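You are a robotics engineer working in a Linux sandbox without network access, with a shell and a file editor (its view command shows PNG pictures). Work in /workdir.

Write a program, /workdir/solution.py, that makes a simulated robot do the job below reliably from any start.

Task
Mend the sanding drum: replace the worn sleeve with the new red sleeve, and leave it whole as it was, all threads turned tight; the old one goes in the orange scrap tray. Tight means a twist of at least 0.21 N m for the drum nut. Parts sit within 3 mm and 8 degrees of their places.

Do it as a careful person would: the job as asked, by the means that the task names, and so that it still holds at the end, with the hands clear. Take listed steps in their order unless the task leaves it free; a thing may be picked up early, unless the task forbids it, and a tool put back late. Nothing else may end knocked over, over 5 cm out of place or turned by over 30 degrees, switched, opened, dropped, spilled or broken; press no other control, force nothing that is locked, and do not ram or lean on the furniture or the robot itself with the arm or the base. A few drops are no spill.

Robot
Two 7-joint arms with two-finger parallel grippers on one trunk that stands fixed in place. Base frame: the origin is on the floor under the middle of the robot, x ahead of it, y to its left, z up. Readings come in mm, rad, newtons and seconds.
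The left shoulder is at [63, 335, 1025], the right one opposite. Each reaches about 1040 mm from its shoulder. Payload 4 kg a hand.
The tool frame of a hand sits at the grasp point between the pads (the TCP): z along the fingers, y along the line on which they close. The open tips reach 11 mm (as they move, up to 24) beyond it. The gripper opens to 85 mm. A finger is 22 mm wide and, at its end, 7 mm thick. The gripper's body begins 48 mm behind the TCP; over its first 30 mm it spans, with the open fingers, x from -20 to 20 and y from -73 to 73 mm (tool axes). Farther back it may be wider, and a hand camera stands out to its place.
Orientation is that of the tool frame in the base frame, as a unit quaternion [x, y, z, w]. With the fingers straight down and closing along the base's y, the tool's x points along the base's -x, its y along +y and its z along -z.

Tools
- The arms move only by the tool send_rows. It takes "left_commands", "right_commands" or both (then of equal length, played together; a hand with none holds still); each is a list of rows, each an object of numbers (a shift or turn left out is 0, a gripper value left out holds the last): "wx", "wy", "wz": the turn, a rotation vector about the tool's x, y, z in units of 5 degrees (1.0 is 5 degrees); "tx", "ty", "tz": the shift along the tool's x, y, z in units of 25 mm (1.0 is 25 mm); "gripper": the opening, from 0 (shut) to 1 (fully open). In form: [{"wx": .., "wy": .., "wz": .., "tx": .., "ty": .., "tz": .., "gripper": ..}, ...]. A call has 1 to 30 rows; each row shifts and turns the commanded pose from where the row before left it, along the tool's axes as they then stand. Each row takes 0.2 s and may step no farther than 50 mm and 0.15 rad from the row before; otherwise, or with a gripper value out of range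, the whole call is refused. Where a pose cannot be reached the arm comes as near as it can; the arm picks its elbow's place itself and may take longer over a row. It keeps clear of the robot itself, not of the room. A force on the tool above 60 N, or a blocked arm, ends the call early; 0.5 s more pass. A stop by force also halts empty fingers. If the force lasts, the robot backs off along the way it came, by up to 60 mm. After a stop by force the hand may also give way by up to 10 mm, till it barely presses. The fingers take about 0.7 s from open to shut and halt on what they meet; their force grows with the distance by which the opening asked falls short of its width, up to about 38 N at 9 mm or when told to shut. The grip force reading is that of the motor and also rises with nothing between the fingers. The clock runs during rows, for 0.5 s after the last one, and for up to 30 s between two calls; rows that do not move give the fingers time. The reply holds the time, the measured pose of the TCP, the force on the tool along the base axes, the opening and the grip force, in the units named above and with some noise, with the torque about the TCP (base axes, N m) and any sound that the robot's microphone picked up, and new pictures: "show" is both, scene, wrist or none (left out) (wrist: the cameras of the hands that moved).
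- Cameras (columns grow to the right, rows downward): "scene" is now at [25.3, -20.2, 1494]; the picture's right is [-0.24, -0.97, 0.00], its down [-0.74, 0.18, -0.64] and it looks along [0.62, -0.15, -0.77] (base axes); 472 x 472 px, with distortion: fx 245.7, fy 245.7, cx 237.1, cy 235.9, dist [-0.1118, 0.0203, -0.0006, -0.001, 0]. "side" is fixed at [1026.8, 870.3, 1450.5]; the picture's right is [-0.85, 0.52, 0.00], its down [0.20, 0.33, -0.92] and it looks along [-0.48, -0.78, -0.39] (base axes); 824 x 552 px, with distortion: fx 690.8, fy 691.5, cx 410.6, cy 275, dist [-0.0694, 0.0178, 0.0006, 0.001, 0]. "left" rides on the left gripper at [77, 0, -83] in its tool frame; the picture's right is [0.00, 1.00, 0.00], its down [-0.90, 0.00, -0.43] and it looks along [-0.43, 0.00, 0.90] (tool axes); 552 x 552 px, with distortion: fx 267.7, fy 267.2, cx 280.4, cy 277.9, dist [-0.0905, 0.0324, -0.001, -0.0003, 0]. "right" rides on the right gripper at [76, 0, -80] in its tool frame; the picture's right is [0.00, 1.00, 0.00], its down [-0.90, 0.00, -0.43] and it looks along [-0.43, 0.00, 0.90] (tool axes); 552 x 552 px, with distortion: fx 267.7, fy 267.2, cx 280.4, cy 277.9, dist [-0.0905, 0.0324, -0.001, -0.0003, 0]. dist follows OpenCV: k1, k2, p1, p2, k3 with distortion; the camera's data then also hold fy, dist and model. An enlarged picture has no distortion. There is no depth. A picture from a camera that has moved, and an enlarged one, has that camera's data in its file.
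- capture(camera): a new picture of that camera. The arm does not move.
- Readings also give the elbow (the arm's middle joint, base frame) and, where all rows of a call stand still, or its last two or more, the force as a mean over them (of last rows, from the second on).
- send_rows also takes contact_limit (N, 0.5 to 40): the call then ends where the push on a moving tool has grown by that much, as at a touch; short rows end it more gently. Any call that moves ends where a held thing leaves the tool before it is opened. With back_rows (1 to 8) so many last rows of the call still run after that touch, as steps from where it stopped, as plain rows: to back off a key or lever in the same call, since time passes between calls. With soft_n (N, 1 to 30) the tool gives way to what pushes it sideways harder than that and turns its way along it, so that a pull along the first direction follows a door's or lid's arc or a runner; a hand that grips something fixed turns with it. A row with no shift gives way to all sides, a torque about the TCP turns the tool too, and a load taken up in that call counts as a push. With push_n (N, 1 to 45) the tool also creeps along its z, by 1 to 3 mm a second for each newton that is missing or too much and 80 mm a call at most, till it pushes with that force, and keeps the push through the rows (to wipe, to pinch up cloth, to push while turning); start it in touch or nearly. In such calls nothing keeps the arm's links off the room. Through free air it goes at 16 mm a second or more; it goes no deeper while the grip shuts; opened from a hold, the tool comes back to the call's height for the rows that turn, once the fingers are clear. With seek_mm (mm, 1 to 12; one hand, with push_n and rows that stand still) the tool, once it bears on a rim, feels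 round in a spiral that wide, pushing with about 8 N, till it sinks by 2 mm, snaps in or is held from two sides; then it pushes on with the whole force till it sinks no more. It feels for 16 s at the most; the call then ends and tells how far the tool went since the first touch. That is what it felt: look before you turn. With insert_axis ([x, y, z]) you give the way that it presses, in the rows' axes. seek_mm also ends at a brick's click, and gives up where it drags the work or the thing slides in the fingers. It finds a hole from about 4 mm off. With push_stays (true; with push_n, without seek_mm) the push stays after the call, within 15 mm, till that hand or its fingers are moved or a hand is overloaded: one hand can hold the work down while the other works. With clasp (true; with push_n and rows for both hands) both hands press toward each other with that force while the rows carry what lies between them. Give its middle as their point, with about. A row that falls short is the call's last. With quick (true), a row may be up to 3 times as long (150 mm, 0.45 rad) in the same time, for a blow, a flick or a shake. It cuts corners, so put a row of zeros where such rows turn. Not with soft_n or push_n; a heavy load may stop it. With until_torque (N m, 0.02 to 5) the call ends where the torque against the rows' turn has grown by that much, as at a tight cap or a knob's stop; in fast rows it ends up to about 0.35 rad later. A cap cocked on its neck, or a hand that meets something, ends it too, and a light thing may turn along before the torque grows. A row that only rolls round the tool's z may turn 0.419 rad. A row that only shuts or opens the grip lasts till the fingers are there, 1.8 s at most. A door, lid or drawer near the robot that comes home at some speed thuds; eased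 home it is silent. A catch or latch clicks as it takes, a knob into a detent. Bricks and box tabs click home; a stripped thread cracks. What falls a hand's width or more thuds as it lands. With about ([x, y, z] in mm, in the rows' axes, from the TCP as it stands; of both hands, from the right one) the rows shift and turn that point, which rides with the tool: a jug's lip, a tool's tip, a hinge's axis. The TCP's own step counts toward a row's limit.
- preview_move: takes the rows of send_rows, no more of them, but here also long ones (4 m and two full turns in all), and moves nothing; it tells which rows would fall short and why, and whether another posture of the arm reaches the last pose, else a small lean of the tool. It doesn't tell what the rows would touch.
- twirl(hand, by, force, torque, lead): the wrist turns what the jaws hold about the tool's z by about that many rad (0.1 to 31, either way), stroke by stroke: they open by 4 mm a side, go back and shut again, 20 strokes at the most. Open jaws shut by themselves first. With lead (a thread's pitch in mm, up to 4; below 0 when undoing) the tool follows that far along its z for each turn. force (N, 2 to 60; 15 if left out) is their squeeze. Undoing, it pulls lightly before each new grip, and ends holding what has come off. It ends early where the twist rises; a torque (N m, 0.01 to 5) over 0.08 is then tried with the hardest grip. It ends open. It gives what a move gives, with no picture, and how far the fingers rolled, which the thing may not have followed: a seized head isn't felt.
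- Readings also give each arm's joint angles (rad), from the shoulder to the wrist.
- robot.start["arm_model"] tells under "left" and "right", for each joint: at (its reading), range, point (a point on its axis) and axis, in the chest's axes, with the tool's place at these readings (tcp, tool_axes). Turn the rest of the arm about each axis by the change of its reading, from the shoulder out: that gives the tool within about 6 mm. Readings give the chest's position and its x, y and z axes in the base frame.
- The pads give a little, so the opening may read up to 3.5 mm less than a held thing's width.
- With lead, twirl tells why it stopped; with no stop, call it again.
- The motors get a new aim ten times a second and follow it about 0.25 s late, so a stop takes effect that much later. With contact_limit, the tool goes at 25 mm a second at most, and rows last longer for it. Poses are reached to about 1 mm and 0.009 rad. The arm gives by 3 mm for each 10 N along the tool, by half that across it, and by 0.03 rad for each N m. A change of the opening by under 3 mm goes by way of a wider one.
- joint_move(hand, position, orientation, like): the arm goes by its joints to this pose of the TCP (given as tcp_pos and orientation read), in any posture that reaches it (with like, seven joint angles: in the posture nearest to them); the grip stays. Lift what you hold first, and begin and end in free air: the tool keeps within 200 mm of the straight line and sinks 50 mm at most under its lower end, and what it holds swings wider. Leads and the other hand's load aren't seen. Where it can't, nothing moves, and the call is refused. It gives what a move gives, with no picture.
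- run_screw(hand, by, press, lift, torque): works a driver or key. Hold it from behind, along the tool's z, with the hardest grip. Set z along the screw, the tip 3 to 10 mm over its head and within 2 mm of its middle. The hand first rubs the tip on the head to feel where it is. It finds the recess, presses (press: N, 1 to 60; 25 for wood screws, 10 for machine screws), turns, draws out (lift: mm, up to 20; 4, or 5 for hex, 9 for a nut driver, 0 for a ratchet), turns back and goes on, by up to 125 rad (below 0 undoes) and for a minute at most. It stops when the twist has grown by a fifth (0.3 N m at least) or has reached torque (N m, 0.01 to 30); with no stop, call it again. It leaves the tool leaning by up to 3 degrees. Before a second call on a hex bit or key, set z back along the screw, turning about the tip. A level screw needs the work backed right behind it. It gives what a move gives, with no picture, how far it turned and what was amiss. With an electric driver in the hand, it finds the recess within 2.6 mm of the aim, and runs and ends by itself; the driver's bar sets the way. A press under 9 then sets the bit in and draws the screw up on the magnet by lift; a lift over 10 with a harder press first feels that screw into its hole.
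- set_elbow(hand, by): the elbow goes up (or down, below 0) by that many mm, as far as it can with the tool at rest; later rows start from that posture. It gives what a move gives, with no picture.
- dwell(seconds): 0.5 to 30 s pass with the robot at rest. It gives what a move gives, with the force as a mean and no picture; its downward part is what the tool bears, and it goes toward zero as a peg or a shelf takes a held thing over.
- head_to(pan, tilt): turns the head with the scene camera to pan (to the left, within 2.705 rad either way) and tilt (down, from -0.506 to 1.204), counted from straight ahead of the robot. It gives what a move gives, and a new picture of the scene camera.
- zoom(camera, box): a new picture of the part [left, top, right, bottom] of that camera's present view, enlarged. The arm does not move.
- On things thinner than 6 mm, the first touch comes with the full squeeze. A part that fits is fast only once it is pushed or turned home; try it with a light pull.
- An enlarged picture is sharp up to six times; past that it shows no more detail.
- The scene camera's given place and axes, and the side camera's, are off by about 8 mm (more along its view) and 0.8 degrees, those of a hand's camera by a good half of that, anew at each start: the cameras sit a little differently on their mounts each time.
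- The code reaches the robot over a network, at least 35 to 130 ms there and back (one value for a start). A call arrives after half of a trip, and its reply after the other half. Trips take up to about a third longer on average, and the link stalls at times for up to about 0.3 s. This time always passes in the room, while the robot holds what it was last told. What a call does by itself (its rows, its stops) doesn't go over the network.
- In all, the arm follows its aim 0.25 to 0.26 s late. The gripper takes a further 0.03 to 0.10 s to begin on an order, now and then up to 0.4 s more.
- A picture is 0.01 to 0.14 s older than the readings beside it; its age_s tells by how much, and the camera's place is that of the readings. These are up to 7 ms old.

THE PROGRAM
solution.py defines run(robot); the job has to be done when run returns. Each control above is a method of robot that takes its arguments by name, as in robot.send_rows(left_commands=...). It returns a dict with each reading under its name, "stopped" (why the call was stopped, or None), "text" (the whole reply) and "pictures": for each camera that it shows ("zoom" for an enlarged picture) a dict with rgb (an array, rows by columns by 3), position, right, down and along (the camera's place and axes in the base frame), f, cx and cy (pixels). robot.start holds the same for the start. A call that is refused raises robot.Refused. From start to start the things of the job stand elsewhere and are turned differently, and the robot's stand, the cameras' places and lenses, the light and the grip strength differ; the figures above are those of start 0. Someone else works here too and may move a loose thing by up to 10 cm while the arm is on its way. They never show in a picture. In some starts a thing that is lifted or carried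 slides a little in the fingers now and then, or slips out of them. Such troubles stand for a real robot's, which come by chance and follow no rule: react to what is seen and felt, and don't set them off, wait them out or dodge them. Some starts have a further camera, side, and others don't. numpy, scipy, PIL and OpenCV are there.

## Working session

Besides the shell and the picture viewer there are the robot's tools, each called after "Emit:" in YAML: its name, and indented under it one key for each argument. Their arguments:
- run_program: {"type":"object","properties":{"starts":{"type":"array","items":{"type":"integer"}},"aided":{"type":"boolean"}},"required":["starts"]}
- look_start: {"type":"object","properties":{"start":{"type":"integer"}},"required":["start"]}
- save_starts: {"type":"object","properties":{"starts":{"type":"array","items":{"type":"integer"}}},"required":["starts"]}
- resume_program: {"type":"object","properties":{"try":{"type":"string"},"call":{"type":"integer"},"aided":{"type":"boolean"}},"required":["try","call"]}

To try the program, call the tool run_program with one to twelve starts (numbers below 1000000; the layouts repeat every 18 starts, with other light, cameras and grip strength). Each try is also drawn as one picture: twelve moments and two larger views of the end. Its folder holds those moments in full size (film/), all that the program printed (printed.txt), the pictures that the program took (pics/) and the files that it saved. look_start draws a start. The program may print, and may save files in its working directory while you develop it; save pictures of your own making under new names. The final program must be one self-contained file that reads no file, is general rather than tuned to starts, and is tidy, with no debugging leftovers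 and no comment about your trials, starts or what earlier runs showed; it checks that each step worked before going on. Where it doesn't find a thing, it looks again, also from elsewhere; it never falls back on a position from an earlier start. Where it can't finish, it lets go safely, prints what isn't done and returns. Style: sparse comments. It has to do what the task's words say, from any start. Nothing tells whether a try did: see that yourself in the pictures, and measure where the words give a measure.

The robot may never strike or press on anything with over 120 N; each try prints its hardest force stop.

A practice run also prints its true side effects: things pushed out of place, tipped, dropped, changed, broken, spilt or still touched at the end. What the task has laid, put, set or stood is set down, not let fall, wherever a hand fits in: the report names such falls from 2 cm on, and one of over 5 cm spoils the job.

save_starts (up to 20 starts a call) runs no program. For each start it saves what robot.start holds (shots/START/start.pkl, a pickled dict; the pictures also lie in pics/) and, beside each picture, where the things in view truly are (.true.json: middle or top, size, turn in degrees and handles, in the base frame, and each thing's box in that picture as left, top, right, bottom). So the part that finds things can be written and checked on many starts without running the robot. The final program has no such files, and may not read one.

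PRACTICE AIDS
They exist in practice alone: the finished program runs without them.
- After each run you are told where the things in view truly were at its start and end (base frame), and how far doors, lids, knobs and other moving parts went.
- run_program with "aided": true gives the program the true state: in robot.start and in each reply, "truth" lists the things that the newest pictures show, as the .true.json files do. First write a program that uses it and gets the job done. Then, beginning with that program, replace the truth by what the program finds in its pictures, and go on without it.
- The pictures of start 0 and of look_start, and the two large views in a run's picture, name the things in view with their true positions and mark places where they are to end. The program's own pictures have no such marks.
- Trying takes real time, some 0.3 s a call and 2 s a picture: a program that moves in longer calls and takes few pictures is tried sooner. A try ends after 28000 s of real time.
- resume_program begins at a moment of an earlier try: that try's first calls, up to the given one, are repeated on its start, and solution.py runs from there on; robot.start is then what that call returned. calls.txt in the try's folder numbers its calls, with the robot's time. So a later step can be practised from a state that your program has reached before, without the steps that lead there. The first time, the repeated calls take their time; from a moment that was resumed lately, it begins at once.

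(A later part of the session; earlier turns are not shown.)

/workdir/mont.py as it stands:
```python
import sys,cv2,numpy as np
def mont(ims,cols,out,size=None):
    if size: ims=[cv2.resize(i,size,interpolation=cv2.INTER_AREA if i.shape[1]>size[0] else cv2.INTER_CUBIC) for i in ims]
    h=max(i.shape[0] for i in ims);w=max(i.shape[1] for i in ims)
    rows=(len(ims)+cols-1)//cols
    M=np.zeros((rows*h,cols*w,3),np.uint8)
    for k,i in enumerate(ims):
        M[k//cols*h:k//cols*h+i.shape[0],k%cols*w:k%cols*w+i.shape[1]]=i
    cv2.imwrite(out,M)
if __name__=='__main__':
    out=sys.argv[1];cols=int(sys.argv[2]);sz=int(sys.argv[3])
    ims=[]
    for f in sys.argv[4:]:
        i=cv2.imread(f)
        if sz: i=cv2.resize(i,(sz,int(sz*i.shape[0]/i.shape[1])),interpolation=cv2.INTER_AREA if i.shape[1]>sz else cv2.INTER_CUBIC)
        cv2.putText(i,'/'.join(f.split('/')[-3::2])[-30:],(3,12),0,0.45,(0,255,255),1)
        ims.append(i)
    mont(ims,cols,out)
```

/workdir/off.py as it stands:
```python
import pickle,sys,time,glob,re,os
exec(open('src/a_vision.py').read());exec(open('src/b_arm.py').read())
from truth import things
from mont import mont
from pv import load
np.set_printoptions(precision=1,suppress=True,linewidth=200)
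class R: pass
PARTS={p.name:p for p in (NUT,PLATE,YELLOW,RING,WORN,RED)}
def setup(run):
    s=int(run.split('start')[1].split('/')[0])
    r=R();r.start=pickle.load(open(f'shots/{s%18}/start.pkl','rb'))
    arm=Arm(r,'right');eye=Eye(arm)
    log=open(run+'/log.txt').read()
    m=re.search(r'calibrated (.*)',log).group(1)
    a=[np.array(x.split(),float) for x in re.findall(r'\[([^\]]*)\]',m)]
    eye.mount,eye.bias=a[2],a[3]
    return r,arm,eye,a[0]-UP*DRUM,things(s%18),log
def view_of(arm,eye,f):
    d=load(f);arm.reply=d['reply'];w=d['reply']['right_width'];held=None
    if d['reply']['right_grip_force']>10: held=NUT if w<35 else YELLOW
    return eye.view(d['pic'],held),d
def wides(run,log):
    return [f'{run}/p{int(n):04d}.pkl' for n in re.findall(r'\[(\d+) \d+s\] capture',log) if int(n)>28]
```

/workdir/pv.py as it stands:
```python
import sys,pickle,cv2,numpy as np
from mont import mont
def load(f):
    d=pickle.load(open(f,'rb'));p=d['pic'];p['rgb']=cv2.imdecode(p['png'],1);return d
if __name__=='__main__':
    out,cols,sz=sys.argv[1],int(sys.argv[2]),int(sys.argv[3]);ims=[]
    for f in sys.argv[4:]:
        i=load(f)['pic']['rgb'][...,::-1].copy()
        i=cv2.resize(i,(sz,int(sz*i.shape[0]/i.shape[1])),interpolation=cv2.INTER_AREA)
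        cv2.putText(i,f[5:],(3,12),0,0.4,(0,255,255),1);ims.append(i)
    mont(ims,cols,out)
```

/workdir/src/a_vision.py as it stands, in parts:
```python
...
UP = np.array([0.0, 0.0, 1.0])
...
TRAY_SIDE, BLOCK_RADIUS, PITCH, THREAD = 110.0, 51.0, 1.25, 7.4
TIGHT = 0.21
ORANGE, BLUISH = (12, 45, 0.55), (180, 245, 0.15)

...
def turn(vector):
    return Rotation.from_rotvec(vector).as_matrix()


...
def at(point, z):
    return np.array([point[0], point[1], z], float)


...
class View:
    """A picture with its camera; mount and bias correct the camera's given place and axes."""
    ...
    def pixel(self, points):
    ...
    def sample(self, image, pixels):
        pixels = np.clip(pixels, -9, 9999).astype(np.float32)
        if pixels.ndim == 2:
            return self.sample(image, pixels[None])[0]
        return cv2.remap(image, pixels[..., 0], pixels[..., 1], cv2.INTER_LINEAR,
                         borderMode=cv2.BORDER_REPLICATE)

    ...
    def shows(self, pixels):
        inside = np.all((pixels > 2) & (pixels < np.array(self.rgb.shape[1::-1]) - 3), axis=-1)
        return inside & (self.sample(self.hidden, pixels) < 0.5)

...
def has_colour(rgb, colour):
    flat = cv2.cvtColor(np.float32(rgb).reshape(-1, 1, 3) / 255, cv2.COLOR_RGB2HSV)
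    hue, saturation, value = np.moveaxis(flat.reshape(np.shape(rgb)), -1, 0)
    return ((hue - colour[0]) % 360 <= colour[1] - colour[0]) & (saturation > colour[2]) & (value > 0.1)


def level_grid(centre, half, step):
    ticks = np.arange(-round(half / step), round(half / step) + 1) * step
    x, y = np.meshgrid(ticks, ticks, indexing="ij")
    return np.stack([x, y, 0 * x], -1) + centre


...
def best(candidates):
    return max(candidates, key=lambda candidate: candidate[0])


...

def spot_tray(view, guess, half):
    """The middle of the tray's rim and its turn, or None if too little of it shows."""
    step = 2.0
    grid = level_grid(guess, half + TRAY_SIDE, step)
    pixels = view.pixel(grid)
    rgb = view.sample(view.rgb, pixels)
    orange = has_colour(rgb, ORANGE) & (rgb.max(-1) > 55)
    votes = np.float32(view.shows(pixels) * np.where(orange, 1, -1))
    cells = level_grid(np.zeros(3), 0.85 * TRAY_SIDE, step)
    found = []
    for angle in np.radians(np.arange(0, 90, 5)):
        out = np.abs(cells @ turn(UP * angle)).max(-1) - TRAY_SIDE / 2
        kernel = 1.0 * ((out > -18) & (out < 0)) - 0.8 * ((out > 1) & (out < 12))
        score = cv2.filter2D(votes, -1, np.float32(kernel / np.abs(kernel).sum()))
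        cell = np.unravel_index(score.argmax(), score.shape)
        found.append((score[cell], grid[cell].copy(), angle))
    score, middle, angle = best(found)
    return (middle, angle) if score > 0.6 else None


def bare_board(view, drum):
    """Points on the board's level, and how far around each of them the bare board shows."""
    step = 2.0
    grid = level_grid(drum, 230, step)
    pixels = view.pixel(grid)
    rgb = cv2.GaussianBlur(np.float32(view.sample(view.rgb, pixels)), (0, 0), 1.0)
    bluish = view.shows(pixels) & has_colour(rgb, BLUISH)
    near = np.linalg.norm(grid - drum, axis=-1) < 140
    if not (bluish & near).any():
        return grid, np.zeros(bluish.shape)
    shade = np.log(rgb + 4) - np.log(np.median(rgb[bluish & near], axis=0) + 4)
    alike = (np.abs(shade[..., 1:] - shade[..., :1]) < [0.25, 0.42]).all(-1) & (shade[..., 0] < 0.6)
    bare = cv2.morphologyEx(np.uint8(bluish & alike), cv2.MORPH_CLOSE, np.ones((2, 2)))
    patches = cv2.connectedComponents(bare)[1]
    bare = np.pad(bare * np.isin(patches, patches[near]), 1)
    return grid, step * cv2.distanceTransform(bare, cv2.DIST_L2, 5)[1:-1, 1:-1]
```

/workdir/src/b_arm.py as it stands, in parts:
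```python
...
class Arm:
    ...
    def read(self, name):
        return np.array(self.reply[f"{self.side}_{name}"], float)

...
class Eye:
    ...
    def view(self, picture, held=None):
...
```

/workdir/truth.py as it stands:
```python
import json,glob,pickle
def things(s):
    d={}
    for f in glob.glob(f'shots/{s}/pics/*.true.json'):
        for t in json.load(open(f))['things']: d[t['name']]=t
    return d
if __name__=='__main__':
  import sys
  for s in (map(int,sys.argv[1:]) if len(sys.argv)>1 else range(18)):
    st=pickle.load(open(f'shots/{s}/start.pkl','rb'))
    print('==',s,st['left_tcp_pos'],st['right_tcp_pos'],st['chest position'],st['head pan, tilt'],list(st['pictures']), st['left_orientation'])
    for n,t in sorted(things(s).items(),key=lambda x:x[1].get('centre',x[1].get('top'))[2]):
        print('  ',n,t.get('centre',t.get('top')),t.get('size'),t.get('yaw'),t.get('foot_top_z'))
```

```bash
cd /workdir && python - <<'EOF'
s=open('src/a_vision.py').read()
a=s.index('def spot_tray');b=s.index('def bare_board')
s=s[:a]+'''def spot_tray(view, guess, half):
    """A score, the middle of the tray's rim and its turn: a square much redder than what lies around."""
    step = 2.0
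    grid = level_grid(guess, half + TRAY_SIDE, step)
    pixels = view.pixel(grid)
    rgb = np.float32(view.sample(view.rgb, pixels)) + 20
    shown = np.float32(view.shows(pixels))
    redness = np.log(rgb[..., 0] / rgb[..., 1])
    usual = np.median(redness[has_colour(rgb, BLUISH) | (redness < 0)])
    warm = np.float32(shown * np.clip((redness - usual - 0.15) / 0.2, 0, 1))
    cells = level_grid(np.zeros(3), 0.85 * TRAY_SIDE, step)

    def mean(band, least):
        kernel = np.float32(band / band.sum())
        return cv2.filter2D(warm, -1, kernel) / np.maximum(cv2.filter2D(shown, -1, kernel), least)

    found = []
    for angle in np.radians(np.arange(0, 90, 5)):
        out = np.abs(cells @ turn(UP * angle)).max(-1) - TRAY_SIDE / 2
        score = mean((out > -18) & (out < 0), 0.6) - mean((out > 1) & (out < 12), 0.3)
        cell = np.unravel_index(score.argmax(), score.shape)
        found.append((score[cell], grid[cell].copy(), angle))
    return best(found)


'''+s[b:]
open('src/a_vision.py','w').write(s)
EOF
cat > t5.py <<'EOF'
exec(open('off.py').read())
for s in (0,4,7,8,13):
    run=f'runs/009_start{s}';r,arm,eye,drum,T,log=setup(run)
    for f in wides(run,log):
        v,d=view_of(arm,eye,f)
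        sc,m,a=spot_tray(v,drum+UP*28,200)
        t=at(T['scrap']['top'],838);px=v.pixel(level_grid(t,50,4));sh=v.shows(px)
        c=np.float32(v.sample(v.rgb,px))[sh]+20
        print(f[5:],round(sc,2),m-t,round(np.degrees(a)),'vis',round(sh.mean(),2),100*np.percentile(np.log(c[:,0]/c[:,1]),[5,50,95]) if len(c) else '')
for s in range(18):
    st=pickle.load(open(f'shots/{s}/start.pkl','rb'));T=things(s)
    if 'scrap' not in T: continue
    for cam in ('scene','right','left'):
        v=View(st['pictures'][cam]);t=at(T['scrap']['top'],838);px=v.pixel(level_grid(t,50,4));sh=v.shows(px)
        sc,m,a=spot_tray(v,at(T['drum nut']['centre'],838),200)
        print(s,cam,round(sc,2),m-t,round(np.degrees(a)),round(sh.mean(),1),end=' | ')
    print()
EOF
python t5.py
```

```text
009_start0/p0033.pkl 0.86 [-3.4  1.5  0.1] 45 vis 1.0 [-5.1 28.5 33.5]
009_start0/p0035.pkl 0.82 [-3.4  1.5  0.1] 45 vis 1.0 [-3.6 28.9 33.2]
009_start0/p0088.pkl 0.59 [-7.4  3.5  0.1] 45 vis 0.22 [-1.2 31.2 36. ]
009_start0/p0108.pkl 0.46 [-9.4  3.5  0.1] 45 vis 0.12 [-19.2  31.5  35.9]
009_start0/p0128.pkl 0.48 [-9.4  3.5  0.1] 45 vis 0.12 [-18.8  31.3  36.2]
009_start0/p0147.pkl 0.44 [-7.4  3.5  0.1] 45 vis 0.12 [-20.   31.2  36.6]
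009_start0/p0167.pkl 0.95 [-1.4 -0.5  0.1] 45 vis 0.64 [-11.2  31.6  35.2]
009_start0/p0169.pkl 0.87 [0.6 1.5 0.1] 45 vis 0.98 [-5.8 25.6 43.2]
009_start0/p0171.pkl 0.92 [ 2.6 -0.5  0.1] 45 vis 0.94 [-12.7  29.4  36.9]
009_start4/p0033.pkl 0.86 [-4.   3.3 -0. ] 45 vis 1.0 [-5.7 30.6 34.8]
009_start4/p0035.pkl 0.87 [-8.   5.3 -0. ] 45 vis 0.91 [ 7.1 30.5 34.7]
009_start4/p0085.pkl 0.74 [-8.   5.3 -0. ] 45 vis 0.44 [20.3 31.6 35.3]
009_start4/p0105.pkl 0.57 [-8.   5.3 -0. ] 45 vis 0.25 [-5.2 31.8 35.7]
009_start4/p0124.pkl 0.58 [-8.   5.3 -0. ] 45 vis 0.27 [-5.6 31.5 35.4]
009_start4/p0143.pkl 0.57 [-8.   5.3 -0. ] 45 vis 0.25 [-4.4 31.5 35.8]
009_start4/p0145.pkl 0.87 [-2.   3.3 -0. ] 45 vis 1.0 [-5.5 29.4 35.9]
009_start4/p0147.pkl 0.91 [ 0.  -0.7 -0. ] 45 vis 0.96 [-16.1  30.   35. ]
009_start4/p0150.pkl 0.39 [ 24.  -26.7  -0. ] 45 vis 0.2 [-5.8 29.8 34.2]
009_start4/p0152.pkl 0.9 [ 0.  -0.7 -0. ] 45 vis 1.0 [-14.5  28.8  36. ]
009_start4/p0154.pkl 0.5 [-12.   13.3  -0. ] 45 vis 0.33 [-9.7 28.3 30.9]
009_start4/p0156.pkl 0.91 [-2.  -2.7 -0. ] 45 vis 1.0 [-4.4 36.9 39.4]
009_start7/p0033.pkl 0.91 [0.1 0.9 0.1] 0 vis 0.99 [21.2 30.7 34.3]
009_start7/p0035.pkl 0.94 [0.1 0.9 0.1] 0 vis 1.0 [21.1 31.4 34.3]
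009_start7/p0084.pkl 0.95 [ 0.1 -1.1  0.1] 0 vis 1.0 [20.6 30.4 33. ]
009_start7/p0104.pkl 0.94 [0.1 0.9 0.1] 0 vis 1.0 [20.5 30.4 33.1]
009_start7/p0124.pkl 0.95 [0.1 0.9 0.1] 0 vis 1.0 [20.9 30.3 33.1]
009_start7/p0144.pkl 0.94 [ 0.1 -1.1  0.1] 0 vis 1.0 [20.6 30.3 33. ]
009_start7/p0164.pkl 0.96 [ 2.1 -1.1  0.1] 0 vis 0.9 [20.6 30.5 45.8]
009_start7/p0166.pkl 0.96 [ 0.1 -1.1  0.1] 0 vis 0.88 [16.8 26.5 35.5]
009_start7/p0168.pkl 0.82 [ 2.1 -1.1  0.1] 0 vis 0.91 [12.4 22.2 55.6]
009_start7/p0171.pkl 0.33 [ 32.1 194.9   0.1] 0 vis 0.0 
009_start7/p0173.pkl 0.3 [ -5.9 196.9   0.1] 0 vis 0.0 
009_start7/p0175.pkl 0.2 [-135.9   44.9    0.1] 0 vis 0.0 
009_start7/p0177.pkl 0.19 [ 78.1 192.9   0.1] 0 vis 0.0 
009_start8/p0033.pkl 0.87 [-3.5  1.4  0.2] 45 vis 1.0 [-4.4 32.4 34.7]
009_start8/p0035.pkl 0.88 [-7.5  3.4  0.2] 45 vis 0.85 [ 9.2 32.7 34.7]
009_start8/p0080.pkl 0.7 [-9.5  3.4  0.2] 45 vis 0.38 [13.5 34.6 36.8]
009_start13/p0036.pkl 0.93 [-2.1  3.  -0.2] 0 vis 0.99 [22.3 31.4 34.3]
009_start13/p0038.pkl 0.97 [-2.1  1.  -0.2] 0 vis 1.0 [22.9 32.3 34.8]
009_start13/p0084.pkl 0.96 [-2.1  1.  -0.2] 0 vis 1.0 [22.3 31.7 34. ]
009_start13/p0103.pkl 0.96 [-2.1  1.  -0.2] 0 vis 1.0 [22.5 31.8 33.9]
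009_start13/p0122.pkl 0.96 [-2.1  1.  -0.2] 0 vis 1.0 [22.8 31.7 34. ]
009_start13/p0141.pkl 0.97 [-2.1  1.  -0.2] 0 vis 1.0 [22.3 31.7 33.7]
009_start13/p0161.pkl 0.97 [-0.1 -1.  -0.2] 0 vis 0.96 [19.6 31.2 36.4]
0 scene 0.79 [-14.  19.   0.] 45 1.0 | 0 right 0.82 [-18.  -7.   0.] 45 1.0 | 0 left 0.27 [-102. -215.    0.] 45 1.0 | 
1 scene 0.62 [ 25. -17.   0.] 50 1.0 | 1 right 0.67 [-5. -3.  0.] 45 1.0 | 1 left 0.37 [-11.  -3.   0.] 45 1.0 | 
2 scene 0.84 [-23.  -7.   0.] 45 1.0 | 2 right 0.84 [-5. -7.  0.] 45 1.0 | 2 left 0.66 [ 1. -1.  0.] 45 1.0 | 
3 scene 0.68 [ 3. -1.  0.] 45 1.0 | 3 right 0.75 [-9. -7.  0.] 45 1.0 | 3 left 0.75 [ 3. -3.  0.] 45 1.0 | 
4 scene 0.66 [-4. -7.  0.] 45 1.0 | 4 right 0.64 [ 8. 11.  0.] 45 1.0 | 4 left 0.27 [30. 55.  0.] 65 1.0 | 
5 scene 0.72 [ 5. -8.  0.] 45 1.0 | 5 right 0.84 [-1. -2.  0.] 45 1.0 | 5 left 0.69 [-9. 12.  0.] 45 1.0 | 
6 scene 0.7 [-3. 13.  0.] 45 1.0 | 6 right 0.85 [-11. -11.   0.] 45 1.0 | 6 left 0.35 [-17.  17.   0.] 45 1.0 | 
7 scene 0.84 [0. 1. 0.] 0 1.0 | 7 right 0.9 [-2.  1.  0.] 0 1.0 | 7 left 0.91 [0. 5. 0.] 0 1.0 | 
8 scene 0.83 [2. 3. 0.] 45 1.0 | 8 right 0.89 [-4. -5.  0.] 45 1.0 | 8 left 0.74 [ 0. -7.  0.] 45 1.0 | 
9 scene 0.59 [ 46. -16.   0.] 45 1.0 | 9 right 0.8 [-18.  -2.   0.] 45 1.0 | 9 left 0.25 [-14.   8.   0.] 45 1.0 | 
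10 scene 0.66 [  4. -13.   0.] 45 1.0 | 10 right 0.75 [-4. -1.  0.] 45 1.0 | 10 left 0.51 [ -92. -215.    0.] 45 1.0 | 
11 scene 0.89 [-18.   9.   0.] 0 1.0 | 11 right 0.89 [ 6. -5.  0.] 0 1.0 | 11 left 0.78 [-2.  7.  0.] 85 0.9 | 
12 scene 0.74 [-7.  4.  0.] 45 1.0 | 12 right 0.81 [-5.  2.  0.] 45 1.0 | 12 left 0.65 [-7.  6.  0.] 45 1.0 | 
13 scene 0.84 [-10.  -7.   0.] 0 1.0 | 13 right 0.94 [ 6. -1.  0.] 0 1.0 | 13 left 0.84 [-4.  1.  0.] 0 1.0 | 
14 scene 0.79 [10. -3.  0.] 0 1.0 | 14 right 0.93 [-8.  1.  0.] 0 1.0 | 14 left 0.87 [-2.  3.  0.] 0 1.0 | 
15 scene 0.77 [-9.  8.  0.] 45 1.0 | 15 right 0.85 [-9.  0.  0.] 45 1.0 | 15 left 0.73 [-5.  8.  0.] 45 1.0 | 
16 scene 0.77 [-17.   2.   0.] 45 1.0 | 16 right 0.78 [-3. -8.  0.] 45 1.0 | 16 left 0.76 [-5.  8.  0.] 45 1.0 | 
17 scene 0.79 [-30.   3.   0.] 45 1.0 | 17 right 0.73 [0. 1. 0.] 45 1.0 | 17 left 0.33 [-4. 11.  0.] 45 1.0 | 
```

```bash
cd /workdir && python - <<'EOF'
s=open('src/a_vision.py').read()
s=s.replace('''    usual = np.median(redness[has_colour(rgb, BLUISH) | (redness < 0)])
    warm = np.float32(shown * np.clip((redness - usual - 0.15) / 0.2, 0, 1))
''','''    warm = np.float32(shown * np.clip((redness - np.percentile(redness, 8) - 0.2) / 0.2, 0, 1))
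''').replace('ORANGE, BLUISH = (12, 45, 0.55), (180, 245, 0.15)','BLUISH = (180, 245, 0.15)')
open('src/a_vision.py','w').write(s)
EOF
python t5.py | awk '{printf "%s %s; ", $1,$2} NR==45{exit}'; echo; python t5.py | tail -18 | sed 's/\[[^]]*\]//g'
```

```text
009_start0/p0033.pkl 0.74; 009_start0/p0035.pkl 0.69; 009_start0/p0088.pkl 0.58; 009_start0/p0108.pkl 0.49; 009_start0/p0128.pkl 0.5; 009_start0/p0147.pkl 0.47; 009_start0/p0167.pkl 0.88; 009_start0/p0169.pkl 0.89; 009_start0/p0171.pkl 0.97; 009_start4/p0033.pkl 0.74; 009_start4/p0035.pkl 0.8; 009_start4/p0085.pkl 0.72; 009_start4/p0105.pkl 0.57; 009_start4/p0124.pkl 0.57; 009_start4/p0143.pkl 0.55; 009_start4/p0145.pkl 0.78; 009_start4/p0147.pkl 0.94; 009_start4/p0150.pkl 0.49; 009_start4/p0152.pkl 0.91; 009_start4/p0154.pkl 0.55; 009_start4/p0156.pkl 0.78; 009_start7/p0033.pkl 0.83; 009_start7/p0035.pkl 0.81; 009_start7/p0084.pkl 0.83; 009_start7/p0104.pkl 0.83; 009_start7/p0124.pkl 0.84; 009_start7/p0144.pkl 0.79; 009_start7/p0164.pkl 0.94; 009_start7/p0166.pkl 0.94; 009_start7/p0168.pkl 0.99; 009_start7/p0171.pkl 0.36; 009_start7/p0173.pkl 0.39; 009_start7/p0175.pkl 0.38; 009_start7/p0177.pkl 0.31; 009_start8/p0033.pkl 0.79; 009_start8/p0035.pkl 0.82; 009_start8/p0080.pkl 0.67; 009_start13/p0036.pkl 0.82; 009_start13/p0038.pkl 0.77; 009_start13/p0084.pkl 0.8; 009_start13/p0103.pkl 0.8; 009_start13/p0122.pkl 0.79; 009_start13/p0141.pkl 0.77; 009_start13/p0161.pkl 0.93; 0 scene; 
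0 scene 0.5  45 1.0 | 0 right 0.68  45 1.0 | 0 left 0.32  45 1.0 | 
1 scene 0.5  45 1.0 | 1 right 0.53  45 1.0 | 1 left 0.41  45 1.0 | 
2 scene 0.54  45 1.0 | 2 right 0.65  45 1.0 | 2 left 0.53  45 1.0 | 
3 scene 0.48  50 1.0 | 3 right 0.66  45 1.0 | 3 left 0.71  45 1.0 | 
4 scene 0.52  45 1.0 | 4 right 0.55  45 1.0 | 4 left 0.36  45 1.0 | 
5 scene 0.46  50 1.0 | 5 right 0.63  45 1.0 | 5 left 0.72  45 1.0 | 
6 scene 0.46  45 1.0 | 6 right 0.64  45 1.0 | 6 left 0.33  45 1.0 | 
7 scene 0.67  0 1.0 | 7 right 0.98  0 1.0 | 7 left 0.69  0 1.0 | 
8 scene 0.55  45 1.0 | 8 right 0.7  45 1.0 | 8 left 0.59  45 1.0 | 
9 scene 0.45  45 1.0 | 9 right 0.59  45 1.0 | 9 left 0.34  45 1.0 | 
10 scene 0.49  45 1.0 | 10 right 0.55  45 1.0 | 10 left 0.44  45 1.0 | 
11 scene 0.7  0 1.0 | 11 right 0.95  0 1.0 | 11 left 0.72  0 0.9 | 
12 scene 0.46  45 1.0 | 12 right 0.61  45 1.0 | 12 left 0.67  45 1.0 | 
13 scene 0.59  0 1.0 | 13 right 0.97  0 1.0 | 13 left 0.67  0 1.0 | 
14 scene 0.6  0 1.0 | 14 right 0.87  0 1.0 | 14 left 0.61  0 1.0 | 
15 scene 0.49  50 1.0 | 15 right 0.64  45 1.0 | 15 left 0.72  45 1.0 | 
16 scene 0.56  45 1.0 | 16 right 0.56  45 1.0 | 16 left 0.75  45 1.0 | 
17 scene 0.52  45 1.0 | 17 right 0.55  45 1.0 | 17 left 0.35  45 1.0 | 
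```

Emit:
save_starts:
  starts: [100,101,102,103,104,105,106,107,108,109,110,111,112,113,114,115,116,117,118,119]

```text
shots/100: start.pkl, pics/000_scene.true.json, pics/000_right.true.json, pics/000_left.true.json, pics/000_side.true.json
shots/101: start.pkl, pics/000_scene.true.json, pics/000_right.true.json, pics/000_left.true.json, pics/000_side.true.json
shots/102: start.pkl, pics/000_scene.true.json, pics/000_right.true.json, pics/000_left.true.json, pics/000_side.true.json
shots/103: start.pkl, pics/000_scene.true.json, pics/000_right.true.json, pics/000_left.true.json, pics/000_side.true.json
shots/104: start.pkl, pics/000_scene.true.json, pics/000_right.true.json, pics/000_left.true.json, pics/000_side.true.json
shots/105: start.pkl, pics/000_scene.true.json, pics/000_right.true.json, pics/000_left.true.json, pics/000_side.true.json
shots/106: start.pkl, pics/000_scene.true.json, pics/000_right.true.json, pics/000_left.true.json, pics/000_side.true.json
shots/107: start.pkl, pics/000_scene.true.json, pics/000_right.true.json, pics/000_left.true.json, pics/000_side.true.json
shots/108: start.pkl, pics/000_scene.true.json, pics/000_right.true.json, pics/000_left.true.json, pics/000_side.true.json
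shots/109: start.pkl, pics/000_scene.true.json, pics/000_right.true.json, pics/000_left.true.json, pics/000_side.true.json
shots/110: start.pkl, pics/000_scene.true.json, pics/000_right.true.json, pics/000_left.true.json, pics/000_side.true.json
shots/111: start.pkl, pics/000_scene.true.json, pics/000_right.true.json, pics/000_left.true.json, pics/000_side.true.json
shots/112: start.pkl, pics/000_scene.true.json, pics/000_right.true.json, pics/000_left.true.json, pics/000_side.true.json
shots/113: start.pkl, pics/000_scene.true.json, pics/000_right.true.json, pics/000_left.true.json, pics/000_side.true.json
shots/114: start.pkl, pics/000_scene.true.json, pics/000_right.true.json, pics/000_left.true.json, pics/000_side.true.json
shots/115: start.pkl, pics/000_scene.true.json, pics/000_right.true.json, pics/000_left.true.json, pics/000_side.true.json
shots/116: start.pkl, pics/000_scene.true.json, pics/000_right.true.json, pics/000_left.true.json, pics/000_side.true.json
shots/117: start.pkl, pics/000_scene.true.json, pics/000_right.true.json, pics/000_left.true.json, pics/000_side.true.json
shots/118: start.pkl, pics/000_scene.true.json, pics/000_right.true.json, pics/000_left.true.json, pics/000_side.true.json
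shots/119: start.pkl, pics/000_scene.true.json, pics/000_right.true.json, pics/000_left.true.json, pics/000_side.true.json
```

```bash
cd /workdir && python - <<'EOF'
from mont import mont
import cv2
ims=[cv2.imread(f'shots/{s}/pics/000_right.png') for s in range(100,120)]
mont(ims,5,'v/a.png',(300,300))
from truth import things
for s in (100,101,118,119,10,11):
    T=things(s);print(s,[(n,T[n].get('centre')) for n in ('drum nut','new red sleeve') if n in T])
EOF
```

```text
100 [('drum nut', [583.0, -11.0, 924.0]), ('new red sleeve', [460.0, 75.0, 823.0])]
101 [('drum nut', [405.0, -20.0, 924.0]), ('new red sleeve', [360.0, 128.0, 823.0])]
118 [('drum nut', [583.0, -11.0, 924.0]), ('new red sleeve', [460.0, 75.0, 823.0])]
119 [('drum nut', [405.0, -20.0, 924.0]), ('new red sleeve', [360.0, 128.0, 823.0])]
10 [('drum nut', [583.0, -11.0, 924.0]), ('new red sleeve', [460.0, 75.0, 823.0])]
11 [('drum nut', [405.0, -20.0, 924.0]), ('new red sleeve', [360.0, 128.0, 823.0])]
```

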